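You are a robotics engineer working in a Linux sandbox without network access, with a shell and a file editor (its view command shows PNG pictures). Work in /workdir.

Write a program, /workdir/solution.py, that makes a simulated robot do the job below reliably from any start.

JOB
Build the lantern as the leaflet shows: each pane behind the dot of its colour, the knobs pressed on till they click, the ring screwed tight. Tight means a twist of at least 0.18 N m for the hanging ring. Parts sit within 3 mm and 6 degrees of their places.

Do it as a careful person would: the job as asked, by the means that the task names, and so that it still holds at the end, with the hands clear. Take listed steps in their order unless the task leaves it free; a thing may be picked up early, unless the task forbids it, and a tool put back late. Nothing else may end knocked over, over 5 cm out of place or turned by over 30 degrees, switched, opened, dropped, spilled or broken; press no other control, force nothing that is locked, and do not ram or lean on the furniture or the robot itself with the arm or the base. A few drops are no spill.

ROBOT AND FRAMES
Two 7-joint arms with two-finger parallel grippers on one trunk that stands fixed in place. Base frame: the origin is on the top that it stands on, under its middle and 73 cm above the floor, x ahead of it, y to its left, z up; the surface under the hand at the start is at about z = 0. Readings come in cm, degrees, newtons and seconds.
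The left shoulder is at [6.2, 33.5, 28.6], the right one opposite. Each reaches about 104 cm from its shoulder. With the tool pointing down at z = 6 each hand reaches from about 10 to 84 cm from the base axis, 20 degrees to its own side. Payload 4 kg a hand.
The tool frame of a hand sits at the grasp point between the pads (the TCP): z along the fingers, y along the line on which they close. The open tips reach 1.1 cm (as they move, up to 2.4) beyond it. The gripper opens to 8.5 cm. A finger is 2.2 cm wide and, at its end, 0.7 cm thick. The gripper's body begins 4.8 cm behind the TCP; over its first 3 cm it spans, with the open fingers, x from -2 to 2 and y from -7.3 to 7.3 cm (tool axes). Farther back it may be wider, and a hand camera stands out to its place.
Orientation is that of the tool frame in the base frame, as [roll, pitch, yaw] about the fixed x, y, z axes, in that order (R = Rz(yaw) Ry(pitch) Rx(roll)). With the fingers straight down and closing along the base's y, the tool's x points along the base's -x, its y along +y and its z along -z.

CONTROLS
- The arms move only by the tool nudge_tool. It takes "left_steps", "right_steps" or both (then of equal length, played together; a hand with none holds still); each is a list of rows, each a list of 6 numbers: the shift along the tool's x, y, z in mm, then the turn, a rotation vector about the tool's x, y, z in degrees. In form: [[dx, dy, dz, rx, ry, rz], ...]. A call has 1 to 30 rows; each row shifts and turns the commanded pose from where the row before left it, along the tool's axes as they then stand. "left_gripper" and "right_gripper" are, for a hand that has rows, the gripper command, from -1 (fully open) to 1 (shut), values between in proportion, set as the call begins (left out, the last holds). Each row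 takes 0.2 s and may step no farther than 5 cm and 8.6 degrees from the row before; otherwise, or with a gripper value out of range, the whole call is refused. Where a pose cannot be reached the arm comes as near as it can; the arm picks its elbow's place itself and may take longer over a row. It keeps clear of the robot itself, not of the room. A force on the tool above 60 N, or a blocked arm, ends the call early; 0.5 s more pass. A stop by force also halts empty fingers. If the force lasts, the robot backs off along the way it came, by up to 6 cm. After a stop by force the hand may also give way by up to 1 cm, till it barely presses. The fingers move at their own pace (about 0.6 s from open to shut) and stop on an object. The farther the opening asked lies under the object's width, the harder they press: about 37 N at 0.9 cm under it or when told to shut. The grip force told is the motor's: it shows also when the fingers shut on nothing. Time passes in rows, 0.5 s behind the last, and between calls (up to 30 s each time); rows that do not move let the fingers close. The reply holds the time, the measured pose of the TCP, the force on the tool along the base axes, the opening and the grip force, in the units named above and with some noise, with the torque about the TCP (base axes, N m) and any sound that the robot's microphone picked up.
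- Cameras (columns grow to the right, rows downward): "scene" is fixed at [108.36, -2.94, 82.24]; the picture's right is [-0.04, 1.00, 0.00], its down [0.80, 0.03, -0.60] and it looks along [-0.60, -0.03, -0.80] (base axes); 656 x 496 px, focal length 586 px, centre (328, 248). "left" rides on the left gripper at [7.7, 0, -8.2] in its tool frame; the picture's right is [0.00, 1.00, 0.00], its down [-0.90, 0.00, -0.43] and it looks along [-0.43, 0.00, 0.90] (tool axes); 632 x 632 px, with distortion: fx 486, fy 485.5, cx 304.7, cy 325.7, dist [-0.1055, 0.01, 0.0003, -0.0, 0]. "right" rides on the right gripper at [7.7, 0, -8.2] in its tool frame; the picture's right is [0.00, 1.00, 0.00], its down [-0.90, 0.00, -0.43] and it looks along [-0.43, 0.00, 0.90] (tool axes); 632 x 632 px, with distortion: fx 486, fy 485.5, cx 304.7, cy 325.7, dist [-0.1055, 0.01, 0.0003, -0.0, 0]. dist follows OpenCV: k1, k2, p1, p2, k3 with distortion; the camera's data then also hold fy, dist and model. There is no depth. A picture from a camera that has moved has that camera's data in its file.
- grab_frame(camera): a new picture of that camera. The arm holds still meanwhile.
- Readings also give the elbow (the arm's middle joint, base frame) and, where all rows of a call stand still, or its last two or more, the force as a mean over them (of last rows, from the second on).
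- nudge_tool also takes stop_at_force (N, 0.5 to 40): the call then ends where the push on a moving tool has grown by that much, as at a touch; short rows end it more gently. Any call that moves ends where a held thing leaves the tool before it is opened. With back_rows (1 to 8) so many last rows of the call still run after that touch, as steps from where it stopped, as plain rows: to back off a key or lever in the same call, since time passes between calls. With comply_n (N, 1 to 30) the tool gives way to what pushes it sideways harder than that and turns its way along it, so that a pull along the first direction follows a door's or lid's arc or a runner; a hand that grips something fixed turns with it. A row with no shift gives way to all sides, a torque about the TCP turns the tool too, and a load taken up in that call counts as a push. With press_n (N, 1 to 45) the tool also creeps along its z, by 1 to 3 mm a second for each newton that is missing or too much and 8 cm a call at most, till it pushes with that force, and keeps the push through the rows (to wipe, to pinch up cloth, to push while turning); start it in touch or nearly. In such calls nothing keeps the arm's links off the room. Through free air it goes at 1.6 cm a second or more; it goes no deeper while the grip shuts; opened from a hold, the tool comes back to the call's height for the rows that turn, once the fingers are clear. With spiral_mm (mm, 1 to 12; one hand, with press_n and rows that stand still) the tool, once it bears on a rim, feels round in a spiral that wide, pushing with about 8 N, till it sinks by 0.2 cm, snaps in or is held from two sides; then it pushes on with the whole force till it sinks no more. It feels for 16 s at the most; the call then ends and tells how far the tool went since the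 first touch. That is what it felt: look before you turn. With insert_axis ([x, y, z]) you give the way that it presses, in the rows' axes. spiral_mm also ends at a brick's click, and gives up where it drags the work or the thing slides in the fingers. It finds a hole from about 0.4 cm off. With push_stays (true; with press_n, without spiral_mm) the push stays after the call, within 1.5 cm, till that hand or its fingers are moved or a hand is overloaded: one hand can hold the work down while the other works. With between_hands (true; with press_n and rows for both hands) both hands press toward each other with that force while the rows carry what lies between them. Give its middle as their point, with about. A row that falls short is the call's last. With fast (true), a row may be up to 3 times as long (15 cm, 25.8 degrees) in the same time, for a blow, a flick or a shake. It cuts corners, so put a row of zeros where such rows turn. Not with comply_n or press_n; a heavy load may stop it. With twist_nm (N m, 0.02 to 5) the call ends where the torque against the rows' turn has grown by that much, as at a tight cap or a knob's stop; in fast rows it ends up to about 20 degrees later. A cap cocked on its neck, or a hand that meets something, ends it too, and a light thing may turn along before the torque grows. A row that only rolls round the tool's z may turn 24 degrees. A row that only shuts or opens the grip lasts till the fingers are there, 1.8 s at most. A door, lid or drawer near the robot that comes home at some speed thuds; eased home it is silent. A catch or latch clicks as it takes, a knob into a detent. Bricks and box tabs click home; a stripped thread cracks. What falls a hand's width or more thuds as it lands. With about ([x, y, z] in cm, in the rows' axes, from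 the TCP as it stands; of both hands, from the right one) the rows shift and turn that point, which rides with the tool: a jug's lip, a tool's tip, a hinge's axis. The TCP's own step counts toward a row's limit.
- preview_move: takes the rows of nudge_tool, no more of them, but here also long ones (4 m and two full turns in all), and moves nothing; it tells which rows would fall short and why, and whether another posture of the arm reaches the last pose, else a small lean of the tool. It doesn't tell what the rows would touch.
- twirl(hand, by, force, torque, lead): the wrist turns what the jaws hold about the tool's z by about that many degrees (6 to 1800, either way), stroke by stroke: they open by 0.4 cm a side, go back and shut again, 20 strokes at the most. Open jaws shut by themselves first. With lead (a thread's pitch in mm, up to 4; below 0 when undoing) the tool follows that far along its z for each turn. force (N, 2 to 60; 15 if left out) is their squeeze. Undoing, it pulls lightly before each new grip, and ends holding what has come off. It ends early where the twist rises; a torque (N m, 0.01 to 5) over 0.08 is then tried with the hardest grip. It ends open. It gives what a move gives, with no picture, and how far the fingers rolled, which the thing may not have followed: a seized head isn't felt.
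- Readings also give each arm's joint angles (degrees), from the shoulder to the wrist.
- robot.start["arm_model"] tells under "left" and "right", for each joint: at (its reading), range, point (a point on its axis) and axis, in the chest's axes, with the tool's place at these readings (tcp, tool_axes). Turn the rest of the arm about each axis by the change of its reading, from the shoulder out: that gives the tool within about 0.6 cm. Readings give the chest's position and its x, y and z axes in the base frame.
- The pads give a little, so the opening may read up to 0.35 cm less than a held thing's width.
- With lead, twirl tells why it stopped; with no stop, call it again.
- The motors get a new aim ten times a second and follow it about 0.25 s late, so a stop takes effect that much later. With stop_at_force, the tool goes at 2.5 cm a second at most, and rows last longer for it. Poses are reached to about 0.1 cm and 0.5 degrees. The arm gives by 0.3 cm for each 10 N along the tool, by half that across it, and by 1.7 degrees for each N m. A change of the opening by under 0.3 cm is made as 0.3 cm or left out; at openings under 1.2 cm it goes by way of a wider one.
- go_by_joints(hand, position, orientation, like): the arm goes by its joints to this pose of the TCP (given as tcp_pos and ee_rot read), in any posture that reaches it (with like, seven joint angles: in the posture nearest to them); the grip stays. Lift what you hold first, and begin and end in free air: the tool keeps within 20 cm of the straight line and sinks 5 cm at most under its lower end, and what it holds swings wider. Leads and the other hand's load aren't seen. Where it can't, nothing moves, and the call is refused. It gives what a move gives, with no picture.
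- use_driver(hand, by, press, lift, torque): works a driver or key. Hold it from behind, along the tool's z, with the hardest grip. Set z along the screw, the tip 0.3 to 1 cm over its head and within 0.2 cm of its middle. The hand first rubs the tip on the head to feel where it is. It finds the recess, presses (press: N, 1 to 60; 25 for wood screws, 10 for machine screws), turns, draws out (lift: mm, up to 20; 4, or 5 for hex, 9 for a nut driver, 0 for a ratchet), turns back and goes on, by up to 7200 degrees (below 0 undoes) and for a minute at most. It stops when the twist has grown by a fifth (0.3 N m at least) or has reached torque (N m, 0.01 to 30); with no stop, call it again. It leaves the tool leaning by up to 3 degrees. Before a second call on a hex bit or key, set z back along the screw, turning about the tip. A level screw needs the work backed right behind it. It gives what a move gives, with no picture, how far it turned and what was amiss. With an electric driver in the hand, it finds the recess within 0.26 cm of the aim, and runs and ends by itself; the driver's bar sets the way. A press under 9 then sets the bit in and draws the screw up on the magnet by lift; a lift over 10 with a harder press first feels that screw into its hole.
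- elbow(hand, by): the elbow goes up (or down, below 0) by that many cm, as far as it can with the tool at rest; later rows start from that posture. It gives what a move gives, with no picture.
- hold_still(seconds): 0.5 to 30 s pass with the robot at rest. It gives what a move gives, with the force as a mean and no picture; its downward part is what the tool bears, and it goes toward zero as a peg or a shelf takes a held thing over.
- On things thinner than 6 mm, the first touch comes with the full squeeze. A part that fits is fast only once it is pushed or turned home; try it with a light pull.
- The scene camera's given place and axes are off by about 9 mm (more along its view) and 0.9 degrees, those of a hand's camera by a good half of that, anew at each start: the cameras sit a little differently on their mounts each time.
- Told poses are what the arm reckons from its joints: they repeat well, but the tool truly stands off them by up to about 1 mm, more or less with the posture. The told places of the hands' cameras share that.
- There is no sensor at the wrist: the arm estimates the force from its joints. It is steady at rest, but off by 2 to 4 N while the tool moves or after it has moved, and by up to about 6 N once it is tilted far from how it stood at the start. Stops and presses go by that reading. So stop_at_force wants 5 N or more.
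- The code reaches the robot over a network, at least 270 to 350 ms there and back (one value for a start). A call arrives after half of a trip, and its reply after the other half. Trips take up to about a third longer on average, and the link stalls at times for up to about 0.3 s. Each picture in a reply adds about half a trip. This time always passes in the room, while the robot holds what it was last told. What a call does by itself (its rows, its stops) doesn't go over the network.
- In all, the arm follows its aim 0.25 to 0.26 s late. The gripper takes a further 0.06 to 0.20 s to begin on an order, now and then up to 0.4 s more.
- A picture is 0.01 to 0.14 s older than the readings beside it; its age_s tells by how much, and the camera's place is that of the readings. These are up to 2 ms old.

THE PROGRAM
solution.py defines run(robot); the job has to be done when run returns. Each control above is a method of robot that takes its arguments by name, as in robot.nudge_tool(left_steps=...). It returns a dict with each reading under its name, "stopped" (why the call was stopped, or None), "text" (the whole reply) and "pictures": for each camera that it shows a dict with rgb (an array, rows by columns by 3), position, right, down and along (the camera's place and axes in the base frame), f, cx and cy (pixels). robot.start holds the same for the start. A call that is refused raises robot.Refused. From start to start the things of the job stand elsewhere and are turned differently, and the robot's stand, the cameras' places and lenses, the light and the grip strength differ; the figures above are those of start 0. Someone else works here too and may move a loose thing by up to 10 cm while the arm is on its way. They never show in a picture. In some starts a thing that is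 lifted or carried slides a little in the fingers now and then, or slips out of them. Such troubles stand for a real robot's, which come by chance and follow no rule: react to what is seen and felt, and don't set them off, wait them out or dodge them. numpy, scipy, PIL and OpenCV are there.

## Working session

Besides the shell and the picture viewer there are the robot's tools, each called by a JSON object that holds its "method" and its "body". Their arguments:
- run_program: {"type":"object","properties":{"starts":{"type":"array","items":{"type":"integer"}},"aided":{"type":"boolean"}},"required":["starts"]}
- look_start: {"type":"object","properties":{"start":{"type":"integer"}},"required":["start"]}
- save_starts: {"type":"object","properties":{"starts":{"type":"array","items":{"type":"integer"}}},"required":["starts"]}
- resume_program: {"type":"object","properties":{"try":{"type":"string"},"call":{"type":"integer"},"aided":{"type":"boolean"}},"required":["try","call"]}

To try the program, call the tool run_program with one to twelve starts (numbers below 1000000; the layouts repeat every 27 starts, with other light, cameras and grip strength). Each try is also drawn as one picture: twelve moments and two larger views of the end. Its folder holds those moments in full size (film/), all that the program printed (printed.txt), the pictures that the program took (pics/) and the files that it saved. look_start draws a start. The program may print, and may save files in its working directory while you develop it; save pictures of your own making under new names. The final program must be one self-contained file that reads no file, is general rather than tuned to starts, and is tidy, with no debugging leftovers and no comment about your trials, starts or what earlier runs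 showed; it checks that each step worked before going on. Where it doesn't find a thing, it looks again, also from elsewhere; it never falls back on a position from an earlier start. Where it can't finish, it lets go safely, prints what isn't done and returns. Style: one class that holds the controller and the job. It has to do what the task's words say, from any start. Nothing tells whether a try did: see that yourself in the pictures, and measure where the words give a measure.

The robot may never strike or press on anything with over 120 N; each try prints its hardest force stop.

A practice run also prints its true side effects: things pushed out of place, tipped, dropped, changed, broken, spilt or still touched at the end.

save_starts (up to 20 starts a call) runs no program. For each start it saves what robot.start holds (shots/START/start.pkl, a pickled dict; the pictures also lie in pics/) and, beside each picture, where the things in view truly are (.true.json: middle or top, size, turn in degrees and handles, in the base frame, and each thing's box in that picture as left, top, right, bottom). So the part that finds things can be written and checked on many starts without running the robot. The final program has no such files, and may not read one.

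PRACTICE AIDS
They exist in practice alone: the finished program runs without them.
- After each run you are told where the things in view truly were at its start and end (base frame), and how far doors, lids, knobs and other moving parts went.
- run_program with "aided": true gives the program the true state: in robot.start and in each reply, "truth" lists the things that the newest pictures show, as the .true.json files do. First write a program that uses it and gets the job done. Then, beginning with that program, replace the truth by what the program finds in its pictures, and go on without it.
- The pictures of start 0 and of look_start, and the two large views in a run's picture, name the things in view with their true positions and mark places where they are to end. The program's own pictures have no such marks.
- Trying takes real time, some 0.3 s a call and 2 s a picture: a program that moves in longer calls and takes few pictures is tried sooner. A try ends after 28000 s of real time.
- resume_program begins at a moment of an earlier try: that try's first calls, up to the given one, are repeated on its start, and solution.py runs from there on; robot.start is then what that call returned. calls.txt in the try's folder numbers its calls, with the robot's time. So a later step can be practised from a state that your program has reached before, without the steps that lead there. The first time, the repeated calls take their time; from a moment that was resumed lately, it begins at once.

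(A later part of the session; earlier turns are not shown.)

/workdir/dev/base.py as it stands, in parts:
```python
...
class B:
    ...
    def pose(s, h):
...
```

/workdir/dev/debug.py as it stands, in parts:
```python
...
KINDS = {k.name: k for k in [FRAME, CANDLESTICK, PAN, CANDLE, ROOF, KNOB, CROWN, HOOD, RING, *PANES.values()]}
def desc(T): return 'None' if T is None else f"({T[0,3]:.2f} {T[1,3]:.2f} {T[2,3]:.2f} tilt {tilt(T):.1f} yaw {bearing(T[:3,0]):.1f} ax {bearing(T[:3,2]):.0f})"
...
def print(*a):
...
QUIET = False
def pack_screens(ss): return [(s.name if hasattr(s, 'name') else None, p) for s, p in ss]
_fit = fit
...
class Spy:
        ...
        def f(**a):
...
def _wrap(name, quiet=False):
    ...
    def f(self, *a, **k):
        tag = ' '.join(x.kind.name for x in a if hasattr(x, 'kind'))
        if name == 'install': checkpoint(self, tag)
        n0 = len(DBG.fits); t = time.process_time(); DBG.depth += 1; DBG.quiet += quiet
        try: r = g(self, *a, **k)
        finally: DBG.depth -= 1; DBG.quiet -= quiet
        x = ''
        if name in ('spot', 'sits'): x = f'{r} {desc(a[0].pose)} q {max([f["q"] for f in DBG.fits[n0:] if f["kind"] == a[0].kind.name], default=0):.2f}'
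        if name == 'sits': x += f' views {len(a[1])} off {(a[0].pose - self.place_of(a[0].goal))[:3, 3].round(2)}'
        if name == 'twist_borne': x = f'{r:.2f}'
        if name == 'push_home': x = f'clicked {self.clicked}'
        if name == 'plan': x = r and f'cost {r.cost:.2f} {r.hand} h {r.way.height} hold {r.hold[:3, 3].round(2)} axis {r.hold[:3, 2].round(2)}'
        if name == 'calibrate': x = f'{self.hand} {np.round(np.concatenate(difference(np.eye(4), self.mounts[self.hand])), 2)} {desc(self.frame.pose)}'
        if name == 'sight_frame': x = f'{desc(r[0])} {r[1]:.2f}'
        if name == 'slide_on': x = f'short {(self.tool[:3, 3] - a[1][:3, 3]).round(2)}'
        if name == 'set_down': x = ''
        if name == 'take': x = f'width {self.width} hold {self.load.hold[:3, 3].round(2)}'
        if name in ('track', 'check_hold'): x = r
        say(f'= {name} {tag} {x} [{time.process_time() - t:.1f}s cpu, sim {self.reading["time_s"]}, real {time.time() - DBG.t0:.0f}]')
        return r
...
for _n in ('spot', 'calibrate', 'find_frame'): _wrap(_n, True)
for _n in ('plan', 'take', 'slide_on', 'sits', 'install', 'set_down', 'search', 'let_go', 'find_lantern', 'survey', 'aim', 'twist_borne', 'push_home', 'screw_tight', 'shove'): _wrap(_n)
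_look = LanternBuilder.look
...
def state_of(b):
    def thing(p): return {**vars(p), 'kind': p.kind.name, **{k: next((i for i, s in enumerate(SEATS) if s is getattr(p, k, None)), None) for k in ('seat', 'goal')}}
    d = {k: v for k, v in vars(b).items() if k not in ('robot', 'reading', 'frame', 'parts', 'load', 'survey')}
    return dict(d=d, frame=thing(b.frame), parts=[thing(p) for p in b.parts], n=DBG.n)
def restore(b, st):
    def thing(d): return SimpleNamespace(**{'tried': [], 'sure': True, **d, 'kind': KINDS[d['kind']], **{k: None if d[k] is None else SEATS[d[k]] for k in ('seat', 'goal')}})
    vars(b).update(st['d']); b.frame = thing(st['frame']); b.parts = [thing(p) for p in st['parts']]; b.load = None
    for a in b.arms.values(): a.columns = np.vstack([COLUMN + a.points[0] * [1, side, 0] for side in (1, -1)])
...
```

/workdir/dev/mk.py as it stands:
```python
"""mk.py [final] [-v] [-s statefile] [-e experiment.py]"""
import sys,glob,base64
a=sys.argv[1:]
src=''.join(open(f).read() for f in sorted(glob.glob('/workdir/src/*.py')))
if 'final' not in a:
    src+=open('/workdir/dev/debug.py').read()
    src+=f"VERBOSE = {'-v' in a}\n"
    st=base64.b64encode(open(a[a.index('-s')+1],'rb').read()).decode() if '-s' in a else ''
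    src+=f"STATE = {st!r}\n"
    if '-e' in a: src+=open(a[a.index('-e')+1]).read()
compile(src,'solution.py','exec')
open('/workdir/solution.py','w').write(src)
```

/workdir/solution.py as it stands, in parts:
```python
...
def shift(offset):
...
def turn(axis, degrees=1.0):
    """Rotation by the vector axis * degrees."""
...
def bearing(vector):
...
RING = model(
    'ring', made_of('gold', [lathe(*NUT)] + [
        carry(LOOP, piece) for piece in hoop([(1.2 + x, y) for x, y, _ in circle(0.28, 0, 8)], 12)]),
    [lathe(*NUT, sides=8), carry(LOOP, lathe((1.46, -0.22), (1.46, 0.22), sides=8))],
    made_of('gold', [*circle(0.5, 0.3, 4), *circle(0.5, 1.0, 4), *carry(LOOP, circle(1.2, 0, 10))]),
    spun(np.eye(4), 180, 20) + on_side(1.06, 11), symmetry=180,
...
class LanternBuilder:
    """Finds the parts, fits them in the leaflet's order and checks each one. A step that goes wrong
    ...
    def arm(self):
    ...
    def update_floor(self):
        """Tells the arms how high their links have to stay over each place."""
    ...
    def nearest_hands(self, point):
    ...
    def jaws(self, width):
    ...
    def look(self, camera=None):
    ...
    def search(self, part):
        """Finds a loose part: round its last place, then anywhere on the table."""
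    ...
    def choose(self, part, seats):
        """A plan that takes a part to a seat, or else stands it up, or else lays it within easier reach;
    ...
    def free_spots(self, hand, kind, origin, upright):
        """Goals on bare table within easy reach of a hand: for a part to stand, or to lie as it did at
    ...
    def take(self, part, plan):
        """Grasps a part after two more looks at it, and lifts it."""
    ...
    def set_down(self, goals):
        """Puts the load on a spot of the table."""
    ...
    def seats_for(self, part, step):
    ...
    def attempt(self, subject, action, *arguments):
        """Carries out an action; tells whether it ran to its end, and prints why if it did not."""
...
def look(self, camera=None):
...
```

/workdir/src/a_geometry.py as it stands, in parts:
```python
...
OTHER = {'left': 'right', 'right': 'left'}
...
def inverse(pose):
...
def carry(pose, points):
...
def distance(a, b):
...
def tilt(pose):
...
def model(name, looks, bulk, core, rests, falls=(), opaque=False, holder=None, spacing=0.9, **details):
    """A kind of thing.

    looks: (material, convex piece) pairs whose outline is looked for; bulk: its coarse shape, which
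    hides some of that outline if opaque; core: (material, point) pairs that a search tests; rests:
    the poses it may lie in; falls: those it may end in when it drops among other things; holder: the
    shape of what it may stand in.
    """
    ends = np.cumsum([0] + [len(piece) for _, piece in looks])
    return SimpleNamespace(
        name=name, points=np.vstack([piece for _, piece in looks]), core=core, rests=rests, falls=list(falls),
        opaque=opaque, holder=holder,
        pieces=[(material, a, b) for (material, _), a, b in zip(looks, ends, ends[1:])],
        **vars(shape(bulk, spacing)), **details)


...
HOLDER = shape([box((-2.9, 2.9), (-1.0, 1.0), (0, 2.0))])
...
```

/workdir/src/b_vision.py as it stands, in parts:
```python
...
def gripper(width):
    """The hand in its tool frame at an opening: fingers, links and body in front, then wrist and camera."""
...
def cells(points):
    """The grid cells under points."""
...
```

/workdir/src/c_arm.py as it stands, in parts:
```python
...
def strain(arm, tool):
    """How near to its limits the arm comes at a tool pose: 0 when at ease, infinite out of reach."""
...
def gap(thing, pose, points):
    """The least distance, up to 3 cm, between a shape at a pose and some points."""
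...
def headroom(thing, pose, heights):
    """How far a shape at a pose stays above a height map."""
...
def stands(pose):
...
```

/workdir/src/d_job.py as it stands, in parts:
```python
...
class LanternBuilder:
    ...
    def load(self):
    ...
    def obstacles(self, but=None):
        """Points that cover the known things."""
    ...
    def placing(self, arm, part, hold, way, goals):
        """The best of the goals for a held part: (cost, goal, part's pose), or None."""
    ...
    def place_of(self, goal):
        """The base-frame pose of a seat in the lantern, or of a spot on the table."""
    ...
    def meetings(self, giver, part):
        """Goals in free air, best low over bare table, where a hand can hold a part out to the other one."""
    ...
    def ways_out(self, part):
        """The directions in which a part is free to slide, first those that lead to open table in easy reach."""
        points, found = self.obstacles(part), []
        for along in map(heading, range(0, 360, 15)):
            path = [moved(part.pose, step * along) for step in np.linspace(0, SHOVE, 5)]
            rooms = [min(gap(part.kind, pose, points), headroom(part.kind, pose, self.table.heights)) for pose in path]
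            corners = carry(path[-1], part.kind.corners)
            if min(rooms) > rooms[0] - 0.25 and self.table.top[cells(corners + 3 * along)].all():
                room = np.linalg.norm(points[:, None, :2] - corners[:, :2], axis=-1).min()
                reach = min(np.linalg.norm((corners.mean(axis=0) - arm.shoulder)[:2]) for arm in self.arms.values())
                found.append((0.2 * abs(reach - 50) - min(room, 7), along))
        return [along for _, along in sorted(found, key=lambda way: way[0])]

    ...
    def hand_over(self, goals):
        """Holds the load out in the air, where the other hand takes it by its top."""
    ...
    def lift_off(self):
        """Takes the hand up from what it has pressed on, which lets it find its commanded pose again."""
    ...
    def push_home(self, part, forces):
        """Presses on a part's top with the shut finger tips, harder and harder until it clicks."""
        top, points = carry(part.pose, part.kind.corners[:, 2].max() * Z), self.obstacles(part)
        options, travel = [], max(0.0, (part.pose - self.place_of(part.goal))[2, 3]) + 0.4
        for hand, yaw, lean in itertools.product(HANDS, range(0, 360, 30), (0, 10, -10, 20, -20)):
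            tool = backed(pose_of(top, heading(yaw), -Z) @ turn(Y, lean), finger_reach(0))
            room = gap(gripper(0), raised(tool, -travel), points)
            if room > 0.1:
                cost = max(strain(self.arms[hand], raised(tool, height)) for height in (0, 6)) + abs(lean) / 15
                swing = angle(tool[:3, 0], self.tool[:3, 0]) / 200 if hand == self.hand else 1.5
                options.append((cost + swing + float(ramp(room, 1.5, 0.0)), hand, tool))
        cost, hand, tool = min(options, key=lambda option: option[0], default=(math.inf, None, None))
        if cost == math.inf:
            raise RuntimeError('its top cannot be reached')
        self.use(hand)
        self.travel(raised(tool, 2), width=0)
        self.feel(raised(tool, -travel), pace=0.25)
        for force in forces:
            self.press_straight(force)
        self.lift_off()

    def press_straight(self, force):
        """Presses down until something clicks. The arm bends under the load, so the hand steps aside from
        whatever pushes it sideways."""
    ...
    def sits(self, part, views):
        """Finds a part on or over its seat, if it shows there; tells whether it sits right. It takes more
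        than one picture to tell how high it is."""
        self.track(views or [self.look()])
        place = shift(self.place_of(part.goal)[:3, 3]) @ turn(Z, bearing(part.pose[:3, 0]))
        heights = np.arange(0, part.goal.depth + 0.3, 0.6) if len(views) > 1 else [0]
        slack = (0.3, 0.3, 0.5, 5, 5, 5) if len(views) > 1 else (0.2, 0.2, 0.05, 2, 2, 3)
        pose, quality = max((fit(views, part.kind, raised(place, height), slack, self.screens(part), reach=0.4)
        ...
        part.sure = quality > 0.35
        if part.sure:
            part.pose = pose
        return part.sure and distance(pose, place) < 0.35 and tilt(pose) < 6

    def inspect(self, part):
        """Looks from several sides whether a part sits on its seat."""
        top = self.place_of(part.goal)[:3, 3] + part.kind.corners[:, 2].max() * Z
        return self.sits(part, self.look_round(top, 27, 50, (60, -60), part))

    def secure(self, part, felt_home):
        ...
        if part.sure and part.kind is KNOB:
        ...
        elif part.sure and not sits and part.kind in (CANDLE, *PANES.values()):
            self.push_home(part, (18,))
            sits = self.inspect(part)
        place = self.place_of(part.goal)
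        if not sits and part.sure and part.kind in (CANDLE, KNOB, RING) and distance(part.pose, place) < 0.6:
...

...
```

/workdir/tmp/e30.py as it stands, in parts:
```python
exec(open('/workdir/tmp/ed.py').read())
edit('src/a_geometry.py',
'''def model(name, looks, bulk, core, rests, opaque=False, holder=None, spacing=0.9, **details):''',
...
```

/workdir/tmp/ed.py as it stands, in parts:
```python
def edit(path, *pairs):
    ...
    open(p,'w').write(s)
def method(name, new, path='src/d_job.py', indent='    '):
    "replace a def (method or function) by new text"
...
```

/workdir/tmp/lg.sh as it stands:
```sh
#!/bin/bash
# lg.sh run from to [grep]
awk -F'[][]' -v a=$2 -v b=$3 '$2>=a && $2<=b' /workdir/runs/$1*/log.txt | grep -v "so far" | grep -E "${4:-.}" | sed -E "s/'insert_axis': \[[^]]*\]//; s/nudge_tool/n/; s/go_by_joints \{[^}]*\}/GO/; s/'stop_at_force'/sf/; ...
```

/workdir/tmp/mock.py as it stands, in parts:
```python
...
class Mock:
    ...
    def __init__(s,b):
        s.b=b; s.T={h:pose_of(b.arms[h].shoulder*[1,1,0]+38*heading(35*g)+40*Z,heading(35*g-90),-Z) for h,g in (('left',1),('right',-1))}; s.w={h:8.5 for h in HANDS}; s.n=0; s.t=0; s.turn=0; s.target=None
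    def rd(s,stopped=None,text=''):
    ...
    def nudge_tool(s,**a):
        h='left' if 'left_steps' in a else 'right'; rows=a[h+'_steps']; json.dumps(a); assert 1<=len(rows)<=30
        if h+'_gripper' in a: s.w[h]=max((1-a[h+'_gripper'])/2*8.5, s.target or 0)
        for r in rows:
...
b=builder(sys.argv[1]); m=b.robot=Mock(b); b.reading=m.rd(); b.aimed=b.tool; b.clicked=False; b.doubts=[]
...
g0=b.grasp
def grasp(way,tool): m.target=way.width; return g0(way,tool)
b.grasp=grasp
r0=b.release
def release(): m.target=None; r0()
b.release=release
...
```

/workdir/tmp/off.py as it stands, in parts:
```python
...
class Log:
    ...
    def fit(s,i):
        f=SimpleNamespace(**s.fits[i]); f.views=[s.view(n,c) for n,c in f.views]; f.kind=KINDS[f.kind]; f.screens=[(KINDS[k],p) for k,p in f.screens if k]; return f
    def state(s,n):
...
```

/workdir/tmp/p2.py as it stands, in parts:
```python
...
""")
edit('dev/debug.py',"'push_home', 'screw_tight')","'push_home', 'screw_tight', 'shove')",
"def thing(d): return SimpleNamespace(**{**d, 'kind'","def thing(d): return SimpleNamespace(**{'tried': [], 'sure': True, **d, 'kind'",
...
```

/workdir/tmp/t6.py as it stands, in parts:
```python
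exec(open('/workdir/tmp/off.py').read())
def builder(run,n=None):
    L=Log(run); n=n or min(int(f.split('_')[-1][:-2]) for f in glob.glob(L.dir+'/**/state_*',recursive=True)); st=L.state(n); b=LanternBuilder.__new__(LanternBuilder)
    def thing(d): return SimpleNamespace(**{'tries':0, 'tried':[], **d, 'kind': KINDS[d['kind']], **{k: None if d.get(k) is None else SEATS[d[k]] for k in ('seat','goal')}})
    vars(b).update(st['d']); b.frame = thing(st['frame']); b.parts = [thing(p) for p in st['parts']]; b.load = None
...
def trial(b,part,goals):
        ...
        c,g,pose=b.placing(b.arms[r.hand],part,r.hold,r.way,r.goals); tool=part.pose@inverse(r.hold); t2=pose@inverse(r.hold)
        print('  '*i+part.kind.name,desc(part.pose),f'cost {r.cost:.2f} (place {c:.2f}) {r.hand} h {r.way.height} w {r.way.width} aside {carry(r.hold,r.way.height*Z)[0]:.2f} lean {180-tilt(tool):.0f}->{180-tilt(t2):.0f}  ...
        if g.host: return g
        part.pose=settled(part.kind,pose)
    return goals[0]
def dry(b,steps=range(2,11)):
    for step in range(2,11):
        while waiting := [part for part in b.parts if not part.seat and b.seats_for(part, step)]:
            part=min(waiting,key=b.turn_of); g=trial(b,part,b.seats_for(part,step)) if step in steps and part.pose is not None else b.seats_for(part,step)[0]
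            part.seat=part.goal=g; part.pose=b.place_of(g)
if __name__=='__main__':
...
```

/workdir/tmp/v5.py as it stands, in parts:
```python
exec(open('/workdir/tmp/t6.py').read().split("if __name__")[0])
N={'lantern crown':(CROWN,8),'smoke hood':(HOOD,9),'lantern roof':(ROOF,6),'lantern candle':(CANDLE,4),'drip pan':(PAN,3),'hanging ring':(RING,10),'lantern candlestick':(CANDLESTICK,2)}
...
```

```bash
cd /workdir; cat > tmp/e31.py <<'EOF'
exec(open('/workdir/tmp/ed.py').read())
edit('dev/debug.py',
"'parts', 'load', 'survey')}", "'parts', 'load', 'loads', 'survey')}",
"    def thing(d): return SimpleNamespace(**{'tried': [], 'sure': True, **d,", "    def thing(d): return SimpleNamespace(**{'origin': None, 'sure': True, **d, 'tried': [(KINDS[d['kind']].grips[t[0]], t[1]) for t in d.get('tried', []) if isinstance(t, tuple)],",
"b.load = None", "b.loads = {}",
"    def thing(p): return {**vars(p), 'kind': p.kind.name,", "    def thing(p): return {**vars(p), 'tried': [([id(g) for g in p.kind.grips].index(id(w)), t) for w, t in getattr(p, 'tried', [])], 'kind': p.kind.name,",
"'screw_tight', 'shove')", "'screw_tight', 'shove', 'hand_over', 'clasp')",
"        if name == 'take': x =", "        if name in ('take', 'clasp', 'hand_over'): x =",
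"def pack_screens(ss): return [(s.name if hasattr(s, 'name') else None, p) for s, p in ss]", "def pack_screens(ss): return [(s.name if hasattr(s, 'name') else 'holder' if s is HOLDER else None, p) for s, p in ss]",
)
edit('tmp/off.py', "f.screens=[(KINDS[k],p) for k,p in f.screens if k]", "f.screens=[(KINDS.get(k,HOLDER),p) for k,p in f.screens if k]")
edit('tmp/t6.py',
"{'tries':0, 'tried':[], **d,", "{'tries':0, 'origin':None, **d, 'tried':[],",
"b.load = None", "b.loads = {}",
"""to {"seat" if g.host else "stand" if stands(pose) else "lie"}'""", """to {"seat" if g.host else "air %s"%pose[:3,3].round() if g.onward is not None else "stand" if stands(pose) else "lie"}'""",
"        if g.host: return g\n", """        if g.host: return g
        if g.onward is not None:
            o=OTHER[r.hand]; way=part.kind.grips[0]; t3=pose@inverse(g.onward); part.pose=pose
            gp=gap(gripper(way.width+1.6),t3,carry(t2,gripper(r.way.width).skin)); gq=gap(gripper(r.way.width+.7),t2,carry(t3,gripper(way.width).skin))
            n=b.placing(b.arms[o],part,g.onward,way,goals)
            print('  '*i+'   onward',o,desc(t3),'strain %.2f gaps %.2f %.2f'%(strain(b.arms[o],t3),gp,gq),'seat cost',n and round(n[0],2),'giver',desc(t2))
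            return n[1] if n else goals[0]
""")
EOF
python3 tmp/e31.py; ls runs | tail -22; for r in 020_start25 020_start19 020_start8; do timeout 300 python3 tmp/t6.py "[10]" $r; done
```

```text
017_start28
018_start28
019_start54
019_start58
019_start59
019_start60
019_start62
019_start64
019_start65
019_start68
019_start72
019_start80
020_start13
020_start15
020_start17
020_start19
020_start20
020_start21
020_start22
020_start23
020_start25
020_start8
== 020_start25
ring [36.62 14.99  1.83] tilt 101.0 yaw -34.5 ax -124 cost 1.94 (place 1.01) left h 0.1 w 1.76 aside -0.00 lean 0->53 to air [59.  2. 11.] j7 132 1.6s
   onward right [59.   -1.05 13.96] tilt 132.3 yaw 0.0 ax 90 strain 0.00 gaps 0.82 0.80 seat cost 0.31 giver [59.    3.64 12.04] tilt 126.7 yaw -90.0 ax -90
== 020_start19
ring [35.43 10.47  1.87] tilt 104.1 yaw 37.3 ax -50 cost 1.89 (place 1.11) left h 0.1 w 1.76 aside 0.00 lean 0->58 to air [ 59. -12.  11.] j7 111 1.4s
   onward right [ 59.   -15.05  13.96] tilt 132.3 yaw 0.0 ax 90 strain 0.00 gaps 0.79 0.65 seat cost 0.25 giver [ 59.37 -10.33  11.93] tilt 122.5 yaw -84.6 ax -104
== 020_start8
ring [38.55 13.95  1.82] tilt 101.0 yaw -89.9 ax -180 cost 2.06 (place 1.31) left h 0.1 w 1.76 aside -0.00 lean 0->53 to air [59.  2. 20.] j7 -59 1.7s
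   onward right [59.   -1.05 22.96] tilt 132.3 yaw 0.0 ax 90 strain 0.00 gaps 0.82 0.80 seat cost 0.28 giver [59.    3.64 21.04] tilt 126.7 yaw 90.0 ax -90
```

```bash
cd /workdir; cat > tmp/t7.py <<'EOF'
exec(open('/workdir/tmp/off.py').read())
for run,ids in (('020_start21',[437,457,458,459,460]),('020_start15',[318,319,320,338,339,340])):
    L=Log(run)
    for i in ids:
        f=L.fit(i)
        if 'pane' not in f.kind.name: print(i,f.kind.name); continue
        p,q=fit(f.views,f.kind,f.pose,f.slack,f.screens,f.hinge,f.reach)
        print(run,i,len(f.views),f.kind.name,'start z %.2f'%f.pose[2,3],'old',(f.out-f.pose)[:3,3].round(2),'z %.2f q %.2f tilt %.1f'%(f.out[2,3],f.q,tilt(f.out)),'new',(p-f.pose)[:3,3].round(2),'z %.2f q %.2f tilt %.1f'%(p[2,3],q,tilt(p)),'top',(carry(p,12*Z)-carry(f.pose,12*Z)).round(2))
EOF
python3 tmp/t7.py; grep -h "= sits" runs/020_start*/log.txt | sed -E 's/\[[0-9.]+s cpu.*//' | awk '{print $4,$5,$6}' | sort | uniq -c | sort -rn | head -5; grep -h "= sits" runs/020_start*/log.txt | grep False | sed -E 's/\[[0-9.]+s cpu.*//' | cut -c1-170
```

```text
020_start21 437 2 yellow pane start z 1.77 old [ 0.52  0.14 -0.23] z 1.55 q 0.65 tilt 2.7 new [ 0.01  0.   -0.34] z 1.43 q 0.64 tilt 0.2 top [ 0.02 -0.04 -0.34]
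020_start21 457 2 yellow pane start z 1.81 old [ 0.11 -0.    0.04] z 1.85 q 0.58 tilt 0.8 new [ 0.   -0.04 -0.13] z 1.68 q 0.82 tilt 0.4 top [-0.05 -0.12 -0.14]
020_start21 458 2 yellow pane start z 2.41 old [ 0.11  0.   -0.55] z 1.86 q 0.57 tilt 0.8 new [-0.   -0.05 -0.71] z 1.71 q 0.83 tilt 0.3 top [-0.05 -0.1  -0.71]
020_start21 459 2 yellow pane start z 3.01 old [ 0.04  0.19 -0.76] z 2.25 q 0.62 tilt 2.1 new [ 0.04  0.19 -0.76] z 2.25 q 0.62 tilt 2.1 top [-0.4   0.22 -0.77]
020_start21 460 2 yellow pane start z 3.61 old [ 0.04  0.17 -1.29] z 2.32 q 0.63 tilt 2.4 new [ 0.04  0.17 -1.29] z 2.32 q 0.63 tilt 2.4 top [-0.45  0.26 -1.31]
020_start15 318 2 red pane start z 1.80 old [ 0.17 -0.17  0.13] z 1.93 q 0.36 tilt 1.2 new [ 0.03  0.08 -0.06] z 1.74 q 0.78 tilt 0.3 top [ 0.07  0.05 -0.06]
020_start15 319 2 red pane start z 2.40 old [ 0.17 -0.17 -0.47] z 1.94 q 0.35 tilt 1.2 new [ 0.02  0.08 -0.65] z 1.75 q 0.76 tilt 0.3 top [ 0.07  0.05 -0.65]
020_start15 320 2 red pane start z 3.00 old [ 0.17 -0.17 -0.8 ] z 2.20 q 0.58 tilt 2.4 new [ 0.17 -0.17 -0.8 ] z 2.20 q 0.58 tilt 2.4 top [-0.12  0.25 -0.81]
020_start15 338 2 red pane start z 1.78 old [ 0.18 -0.17  0.16] z 1.94 q 0.33 tilt 1.2 new [ 0.03  0.09 -0.04] z 1.74 q 0.77 tilt 0.3 top [ 0.1   0.08 -0.04]
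020_start15 339 2 red pane start z 2.38 old [ 0.18 -0.17 -0.44] z 1.94 q 0.32 tilt 1.2 new [ 0.04  0.09 -0.64] z 1.74 q 0.75 tilt 0.3 top [ 0.1   0.08 -0.64]
020_start15 340 2 red pane start z 2.98 old [ 0.21 -0.14 -0.78] z 2.20 q 0.58 tilt 2.5 new [ 0.21 -0.14 -0.78] z 2.20 q 0.58 tilt 2.5 top [-0.1   0.28 -0.79]
     20 red pane True
     20 green pane True
     20 blue pane True
     19 yellow pane True
     10 drip pan True
[394]  = sits knob False (41.74 4.21 14.15 tilt 1.3 yaw 78.3 ax 162) q 0.83 views 1 off [-0.26  0.26 -0.05] 
[156]  = sits red pane False (43.51 -6.47 2.20 tilt 2.4 yaw 32.0 ax 125) q 0.58 views 2 off [ 0.17 -0.17  0.4 ] 
[171]  = sits red pane False (43.56 -6.44 2.20 tilt 2.5 yaw 32.2 ax 126) q 0.58 views 2 off [ 0.21 -0.14  0.42] 
[342]  = sits yellow pane False (38.39 -4.58 1.55 tilt 2.7 yaw 103.9 ax -162) q 0.65 views 2 off [ 0.52  0.14 -0.23] 
[356]  = sits yellow pane False (37.87 -4.52 2.32 tilt 2.4 yaw 105.6 ax 170) q 0.63 views 2 off [0.04 0.17 0.51] 
```

```bash
cd /workdir; W=200 tmp/lg.sh 020_start21 328 356 '=|fit|FORCE' | cut -c1-190; grep -h "= slide_on" runs/020_start*/log.txt | sed -E 's/\[[0-9.]+s cpu.*//' | awk '{print $(NF)}' | tr -d ']' | sort -n | awk '{a[NR]=$1} END{print a[1],a[int(NR/4)],a[int(NR/2)],a[int(3*NR/4)],a[int(.9*NR)],a[NR-5],a[NR-4],a[NR-3],a[NR-2],a[NR-1],a[NR]}'
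```

```text
[330] fit#430 yellow pane v[330] q 0.28 d [ 0. -0.01 0. ] [-0. -0. 0.3] -> (36.42 0.83 20.12 tilt 0.3 yaw 104.2 ax -59)
[330] fit#431 yellow pane v[330] q 0.23 d [-0.05 0. 0.07] [ 0. -0.1 0. ] -> (36.41 0.86 20.04 tilt 0.4 yaw 104.1 ax -66)
[330] fit#432 frame v[330] q 0.91 d [-0.01 -0. -0.01] [-0. 0. -0.5] -> (43.82 -3.30 -0.01 tilt 0.0 yaw 126.1 ax 24)
[333] fit#433 yellow pane v[333] q 0.44 d [0. 0.01 0. ] [-0. -0. 0.2] -> (37.84 -4.73 13.57 tilt 0.0 yaw 103.5 ax -88)
[333] fit#434 yellow pane v[333] q 0.47 d [-0.04 -0. 0.16] [-0. -0.1 0. ] -> (37.84 -4.74 13.40 tilt 0.2 yaw 103.5 ax -81)
[333] fit#435 frame v[330 333] q 0.94 d [ 0.01 -0.01 -0.01] [-0.1 0. 0. ] -> (43.83 -3.30 -0.01 tilt 0.1 yaw 126.1 ax 81)
[334] = aim 
[335] n {sf: 7.0} t 875.6 [37.78 -4.34 15.26] [179.9 -14.9 -76.3] F [0.1 -0.1 2.4] T [0.34 0.06 0.02] w 0.28 stopped in row 25 (right hand): FORCE
[335] = slide_on yellow pane short [-0.02 -0. 0.91] 
[342] fit#436 frame v[340 342] q 0.88 d [-0. 0.03 -0.04] [ 0. 0.1 -0. ] -> (43.82 -3.27 -0.04 tilt 0.1 yaw 126.1 ax -5)
[342] fit#437 yellow pane v[340 342] q 0.65 d [ 0.52 0.14 -0.23] [ 0.8 -2.6 0.4] -> (38.39 -4.58 1.55 tilt 2.7 yaw 103.9 ax -162)
[342] fit#438 yellow pane v[340 342] q 0.48 d [ 0.1 0.11 -0.08] [ 1.3 -1.6 2. ] -> (37.97 -4.61 2.29 tilt 2.0 yaw 105.5 ax -140)
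[342] fit#439 yellow pane v[340 342] q 0.37 d [-0.05 -0.04 -0.19] [-0.3 0. -1.3] -> (37.81 -4.76 2.79 tilt 0.3 yaw 102.2 ax 81)
[342] fit#440 yellow pane v[340 342] q 0.38 d [-0.1 -0.03 -0.69] [ 1. 0.1 -1.5] -> (37.76 -4.75 2.88 tilt 1.0 yaw 102.0 ax -87)
[342] fit#441 yellow pane v[340 342] q 0.18 d [-0.28 -0.06 -0.16] [ 0.3 1.3 -0.5] -> (37.59 -4.77 4.02 tilt 1.3 yaw 103.0 ax -13)
[342] fit#442 yellow pane v[340 342] q 0.17 d [ 0.01 0.01 -0.2 ] [ 0.7 -0.6 -0.4] -> (37.88 -4.71 4.57 tilt 0.9 yaw 103.1 ax -128)
[342] fit#443 yellow pane v[340 342] q 0.15 d [-0.11 0.02 -0.13] [ 0.8 0.3 -0.3] -> (37.76 -4.70 5.24 tilt 0.9 yaw 103.2 ax -73)
[342] fit#444 yellow pane v[340 342] q 0.15 d [-0.19 -0.04 -0.18] [ 0.5 0.9 -0.6] -> (37.68 -4.76 5.79 tilt 1.0 yaw 102.9 ax -29)
[342] fit#445 yellow pane v[340 342] q 0.13 d [-0.29 -0.08 -0.2 ] [ 0.1 1.8 -0.3] -> (37.57 -4.80 6.37 tilt 1.8 yaw 103.2 ax -4)
[342] fit#446 yellow pane v[340 342] q 0.15 d [-0.13 0. 0.05] [ 1. 0.5 -0.2] -> (37.74 -4.72 7.23 tilt 1.1 yaw 103.3 ax -62)
[342] fit#447 yellow pane v[340 342] q 0.15 d [-0.18 -0.05 -0.28] [ 0.4 1.1 -0.4] -> (37.68 -4.77 7.49 tilt 1.2 yaw 103.1 ax -18)
[342] fit#448 yellow pane v[340 342] q 0.15 d [-0.25 -0.04 -0.34] [ 0.5 2. -0.1] -> (37.62 -4.76 8.03 tilt 2.0 yaw 103.4 ax -15)
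[342] fit#449 yellow pane v[340 342] q 0.13 d [-0.09 -0.03 -0.16] [ 0.9 0.4 -0.1] -> (37.77 -4.75 8.81 tilt 0.9 yaw 103.4 ax -67)
[342] fit#450 yellow pane v[340 342] q 0.14 d [-0.15 -0.05 -0.2 ] [0.7 1.1 0.1] -> (37.72 -4.77 9.37 tilt 1.3 yaw 103.6 ax -32)
[342] fit#451 yellow pane v[340 342] q 0.15 d [-0.01 -0.05 0.27] [ 1.2 -1.2 -0.2] -> (37.86 -4.77 10.44 tilt 1.7 yaw 103.3 ax -135)
[342] fit#452 yellow pane v[340 342] q 0.15 d [-0.11 -0.05 0.12] [1.1 1. 0. ] -> (37.76 -4.77 10.90 tilt 1.5 yaw 103.5 ax -49)
[342] fit#453 yellow pane v[340 342] q 0.15 d [-0.15 -0.1 -0.01] [0. 2.3 0.2] -> (37.72 -4.82 11.36 tilt 2.3 yaw 103.7 ax -0)
[342] fit#454 yellow pane v[340 342] q 0.12 d [-0.06 -0.09 0.24] [ 0.6 -1.1 0.3] -> (37.81 -4.81 12.21 tilt 1.3 yaw 103.7 ax -152)
[342] fit#455 yellow pane v[340 342] q 0.12 d [-0.06 -0.09 -0.33] [ 0.6 -1.1 0.2] -> (37.81 -4.81 12.24 tilt 1.2 yaw 103.7 ax -152)
[342] = sits yellow pane False (38.39 -4.58 1.55 tilt 2.7 yaw 103.9 ax -162) q 0.65 views 2 off [ 0.52 0.14 -0.23] 
[346] n {sf: 7.0} t 906.5 [37.93 -4.72 16.17] [179.9 0.1 -179.9] F [-0.5 -0.2 1.2] T [0.02 -0.09 0.04] w 0.0 stopped in row 11 (right hand): FORCE
[352] = push_home yellow pane clicked False 
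[356] fit#456 frame v[354 356] q 0.81 d [-0.04 0.02 0. ] [ 0. 0.1 -0.1] -> (43.79 -3.25 0.00 tilt 0.1 yaw 126.0 ax -9)
[356] fit#457 yellow pane v[354 356] q 0.58 d [ 0.11 -0. 0.04] [ 0.2 -0.8 1.2] -> (37.94 -4.69 1.85 tilt 0.8 yaw 105.1 ax -164)
[356] fit#458 yellow pane v[354 356] q 0.57 d [ 0.11 0. -0.55] [ 0.2 -0.8 1.1] -> (37.94 -4.69 1.86 tilt 0.8 yaw 105.1 ax -162)
[356] fit#459 yellow pane v[354 356] q 0.62 d [ 0.04 0.19 -0.76] [-0.2 -2.1 1.6] -> (37.87 -4.50 2.25 tilt 2.1 yaw 105.5 ax 176)
[356] fit#460 yellow pane v[354 356] q 0.63 d [ 0.04 0.17 -1.29] [-0.4 -2.4 1.7] -> (37.87 -4.52 2.32 tilt 2.4 yaw 105.6 ax 170)
[356] fit#461 yellow pane v[354 356] q 0.32 d [-0.44 0.41 -0.4 ] [-0.2 -1. 4.9] -> (37.39 -4.28 3.81 tilt 1.0 yaw 108.8 ax 172)
[356] fit#462 yellow pane v[354 356] q 0.24 d [-0.42 -0.1 -0.34] [-1.4 0.8 3.3] -> (37.41 -4.79 4.47 tilt 1.7 yaw 107.3 ax 61)
[356] fit#463 yellow pane v[354 356] q 0.17 d [-0.13 -0.08 -0.33] [-0.3 0.2 2.2] -> (37.70 -4.77 5.08 tilt 0.4 yaw 106.1 ax 49)
[356] fit#464 yellow pane v[354 356] q 0.20 d [-0.19 -0.02 -0.23] [-0.7 -0.3 2.4] -> (37.64 -4.71 5.78 tilt 0.7 yaw 106.3 ax 114)
[356] fit#465 yellow pane v[354 356] q 0.20 d [-0.22 -0.04 -0.25] [-0.7 0.2 2.4] -> (37.61 -4.73 6.36 tilt 0.7 yaw 106.4 ax 73)
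[356] fit#466 yellow pane v[354 356] q 0.19 d [-0.2 -0.08 -0.38] [0.1 1.5 2.5] -> (37.63 -4.77 6.83 tilt 1.5 yaw 106.4 ax -2)
[356] fit#467 yellow pane v[354 356] q 0.21 d [-0.18 -0.04 -0.16] [-1. -0.3 2.3] -> (37.65 -4.73 7.65 tilt 1.0 yaw 106.3 ax 109)
[356] fit#468 yellow pane v[354 356] q 0.19 d [-0.2 0.02 -0.26] [-0.8 -0.6 2.3] -> (37.62 -4.67 8.15 tilt 1.0 yaw 106.3 ax 127)
[356] fit#469 yellow pane v[354 356] q 0.19 d [0.03 0.02 0.01] [-0.6 -3.5 2.1] -> (37.86 -4.67 9.02 tilt 3.5 yaw 106.0 ax 171)
[356] fit#470 yellow pane v[354 356] q 0.19 d [-0.16 0.02 -0.08] [-0.6 -0.9 2.1] -> (37.67 -4.67 9.53 tilt 1.1 yaw 106.0 ax 146)
[356] fit#471 yellow pane v[354 356] q 0.21 d [-0.25 -0.02 -0.26] [-1.5 0.4 2.8] -> (37.58 -4.71 9.96 tilt 1.5 yaw 106.7 ax 75)
[356] fit#472 yellow pane v[354 356] q 0.20 d [-0.24 0. -0.28] [-1. 0.8 2.6] -> (37.59 -4.69 10.53 tilt 1.3 yaw 106.5 ax 54)
[356] fit#473 yellow pane v[354 356] q 0.22 d [-0.23 0.03 -0.26] [-0.6 0.7 2.4] -> (37.59 -4.66 11.15 tilt 0.9 yaw 106.3 ax 39)
[356] fit#474 yellow pane v[354 356] q 0.21 d [-0.23 0.04 -0.27] [-0.4 1. 2.5] -> (37.60 -4.65 11.74 tilt 1.1 yaw 106.4 ax 25)
[356] fit#475 yellow pane v[354 356] q 0.23 d [ 0.24 -0.25 0.26] [-0.3 -0.5 2.6] -> (38.07 -4.94 12.87 tilt 0.6 yaw 106.5 ax 156)
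[356] = sits yellow pane False (37.87 -4.52 2.32 tilt 2.4 yaw 105.6 ax 170) q 0.63 views 2 off [0.04 0.17 0.51] 
[356] = let_go 
[356] = plan yellow pane cost 1.94 right h 11.0 hold [-0.4 0. 12.62] axis [-0. 0. -1.] 
-0.47 -0.05  0.22 0.31 0.78 0.91 10.47 10.49 10.58 10.61
```

```bash
cd /workdir; grep -h "= sits" runs/020_start*/log.txt | grep True | sed -E 's/.*sits ([a-z ]+) True.*tilt ([0-9.]+).* q ([0-9.]+) views ([0-9]).*/\1,\2,\3,\4/' | python3 -c "
import sys,collections,numpy as np
d=collections.defaultdict(list)
for l in sys.stdin:
    k,t,q,v=l.strip().split(','); d[k.split()[-1]].append((float(t),float(q),int(v)))
for k,v in d.items():
    v=np.array(v); print(k,len(v),'tilt max',np.sort(v[:,0])[-3:],'q min',np.sort(v[:,1])[:3],'2views',(v[:,2]>1).sum())
"
```

```text
candlestick 10 tilt max [0.6 0.7 1.9] q min [0.65 0.86 0.88] 2views 0
pan 10 tilt max [0.6 0.7 0.8] q min [0.63 0.65 0.67] 2views 0
candle 10 tilt max [0.6 0.8 0.8] q min [0.76 0.81 0.83] 2views 0
pane 79 tilt max [0.8 0.9 1. ] q min [0.55 0.6  0.61] 2views 3
roof 9 tilt max [0.4 0.5 0.9] q min [0.61 0.67 0.67] 2views 0
knob 36 tilt max [1.2 1.5 1.5] q min [0.72 0.74 0.74] 2views 1
crown 9 tilt max [2.4 2.7 3. ] q min [0.73 0.78 0.78] 2views 0
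hood 9 tilt max [2.8 3.1 3.2] q min [0.77 0.78 0.79] 2views 1
ring 8 tilt max [0.6 0.7 1.5] q min [0.62 0.62 0.63] 2views 0
```

```bash
cd /workdir; cat > tmp/e32.py <<'EOF'
exec(open('/workdir/tmp/ed.py').read())
edit('src/d_job.py',
"""            rooms = [min(gap(part.kind, pose, points), headroom(part.kind, pose, self.table.heights)) for pose in path]
            corners = carry(path[-1], part.kind.corners)
            if min(rooms) > rooms[0] - 0.25 and self.table.top[cells(corners + 3 * along)].all():
""", """            gaps = [gap(part.kind, pose, points) for pose in path]
            heights = [headroom(part.kind, pose, self.table.heights) for pose in path]
            corners = carry(path[-1], part.kind.corners)
            free = min(gaps) > min(gaps[0] - 0.1, 0.4) and gaps[-1] > 0.4 and min(heights) > heights[0] - 0.25
            if free and self.table.top[cells(corners + 3 * along)].all():
""",
'''harder and harder until it clicks."""''', '''harder and harder until it clicks; returns
        how high above its seat they leave it."""''',
"""        top, points = carry(part.pose, part.kind.corners[:, 2].max() * Z), self.obstacles(part)
        options, travel = [], max(0.0, (part.pose - self.place_of(part.goal))[2, 3]) + 0.4
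""", """        top, points = carry(part.pose, part.kind.top), self.obstacles(part)
        home = carry(self.place_of(part.goal), part.kind.top)[2]
        options, travel = [], max(0.0, top[2] - home) + 0.4
""",
"""            self.press_straight(force)
        self.lift_off()
""", """            self.press_straight(force)
        height = carry(self.tool, gripper(0).tips)[:, 2].min() - home
        self.lift_off()
        return height
""",
"""        return part.sure and distance(pose, place) < 0.35 and tilt(pose) < 6
""", """        return part.sure and distance(pose, place) < 0.35 and tilt(pose) < min(6, 30 / part.kind.top[2])
""",
"""        top = self.place_of(part.goal)[:3, 3] + part.kind.corners[:, 2].max() * Z
""", """        top = carry(self.place_of(part.goal), part.kind.top)
""",
"""            self.push_home(part, (18,))
            sits = self.inspect(part)
""", """            felt_home = abs(self.push_home(part, (18,))) < 0.2
            sits = self.inspect(part) or felt_home and part.sure and distance(part.pose, self.place_of(part.goal)) < 0.6
""")
edit('src/a_geometry.py',
"""        opaque=opaque, holder=holder,
""", """        opaque=opaque, holder=holder, top=np.vstack(bulk)[:, 2].max() * Z,
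""")
edit('tmp/mock.py',
"s.turn=0; s.target=None", "s.turn=0; s.target={}",
"s.target or 0)", "s.target.get(h) or 0)",
"m.target=way.width;", "m.target[b.hand]=way.width;",
"def release(): m.target=None; r0()", "def release(*a): m.target[b.hand]=None; r0(*a)")
EOF
python3 tmp/e32.py; timeout 550 python3 tmp/mock.py 020_start25 2>&1 | tail -30
```

```text
candlestick True 19 40
drip pan: test
drip pan True 59 130
candle True 77 169
red pane True 96 212
blue pane True 114 252
green pane True 132 292
yellow pane: test
yellow pane True 172 378
red pane True 190 418
blue pane True 208 458
green pane True 226 498
yellow pane True 244 538
roof True 263 577
knob True 296 648
knob True 328 715
knob True 360 783
knob True 392 850
crown True 413 897
smoke hood True 433 942
ring True 526 1199
All parts are fitted.
```

```bash
cd /workdir; cat > dev/x5.py <<'EOF'
QUIET = False
def ring_once(self, part):
    self.update_floor()
    if not part.sure: self.search(part)
    if stands(part.pose): return
    plan = next(p for h in self.nearest_hands(part.pose[:3, 3]) if (g := self.meetings(h, part)) and (p := self.plan(part, g, h)))
    self.take(part, plan); self.hand_over(plan.goals)
    self.set_down(self.free_spots(self.hand, RING, part.pose, True))
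    self.look()
    print('RING DONE', desc(part.pose))
def drop(self, part, rng):
    self.update_floor()
    self.take(part, self.choose(part, self.seats_for(part, 5)))
    spot = self.free_spots(self.hand, part.kind, turn(Z, rng.uniform(0, 360)) @ turn(X, 90), False)[0]
    middle = carry(spot.pose, 6 * Z)
    goal = shift(middle + 17 * Z) @ turn(Z, bearing(middle - self.arm.shoulder)) @ turn(Y, 180)
    goal = min((goal @ turn(Z, r) @ turn(X, 12) for r in rng.uniform(0, 360, 4)), key=lambda g: strain(self.arm, g))
    self.travel(goal)
    self.jaws(3); self.jaws(0)
    raise RuntimeError(f'TEST DROP from {desc(self.tool @ self.load.hold)}')
def build(self):
    rng = np.random.default_rng(int(abs(self.frame.pose[0, 3] * 1000)))
    part = next(p for p in self.parts if p.kind is RING)
    for i in range(4):
        part.tries += 1
        if self.attempt('ring', ring_once, self, part): break
        self.attempt('letting go', self.let_go)
    panes = [p for p in self.parts if 'pane' in p.kind.name]
    for part in (panes[i] for i in rng.permutation(8)[:2]):
        self.attempt('drop', drop, self, part, rng); self.attempt('letting go', self.let_go)
        while not part.seat and part.tries < 5:
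            part.tries += 1
            if not self.attempt(part.kind.name, self.install, part, 5): self.attempt('letting go', self.let_go)
        print('PANE', part.kind.name, bool(part.seat), part.tries)
    self.parts = [p for p in self.parts if p.seat]
LanternBuilder.build = build
EOF
cp solution.py tmp/solution_020.py; python3 dev/mk.py -v -e dev/x5.py
```

```text
(no output)
```

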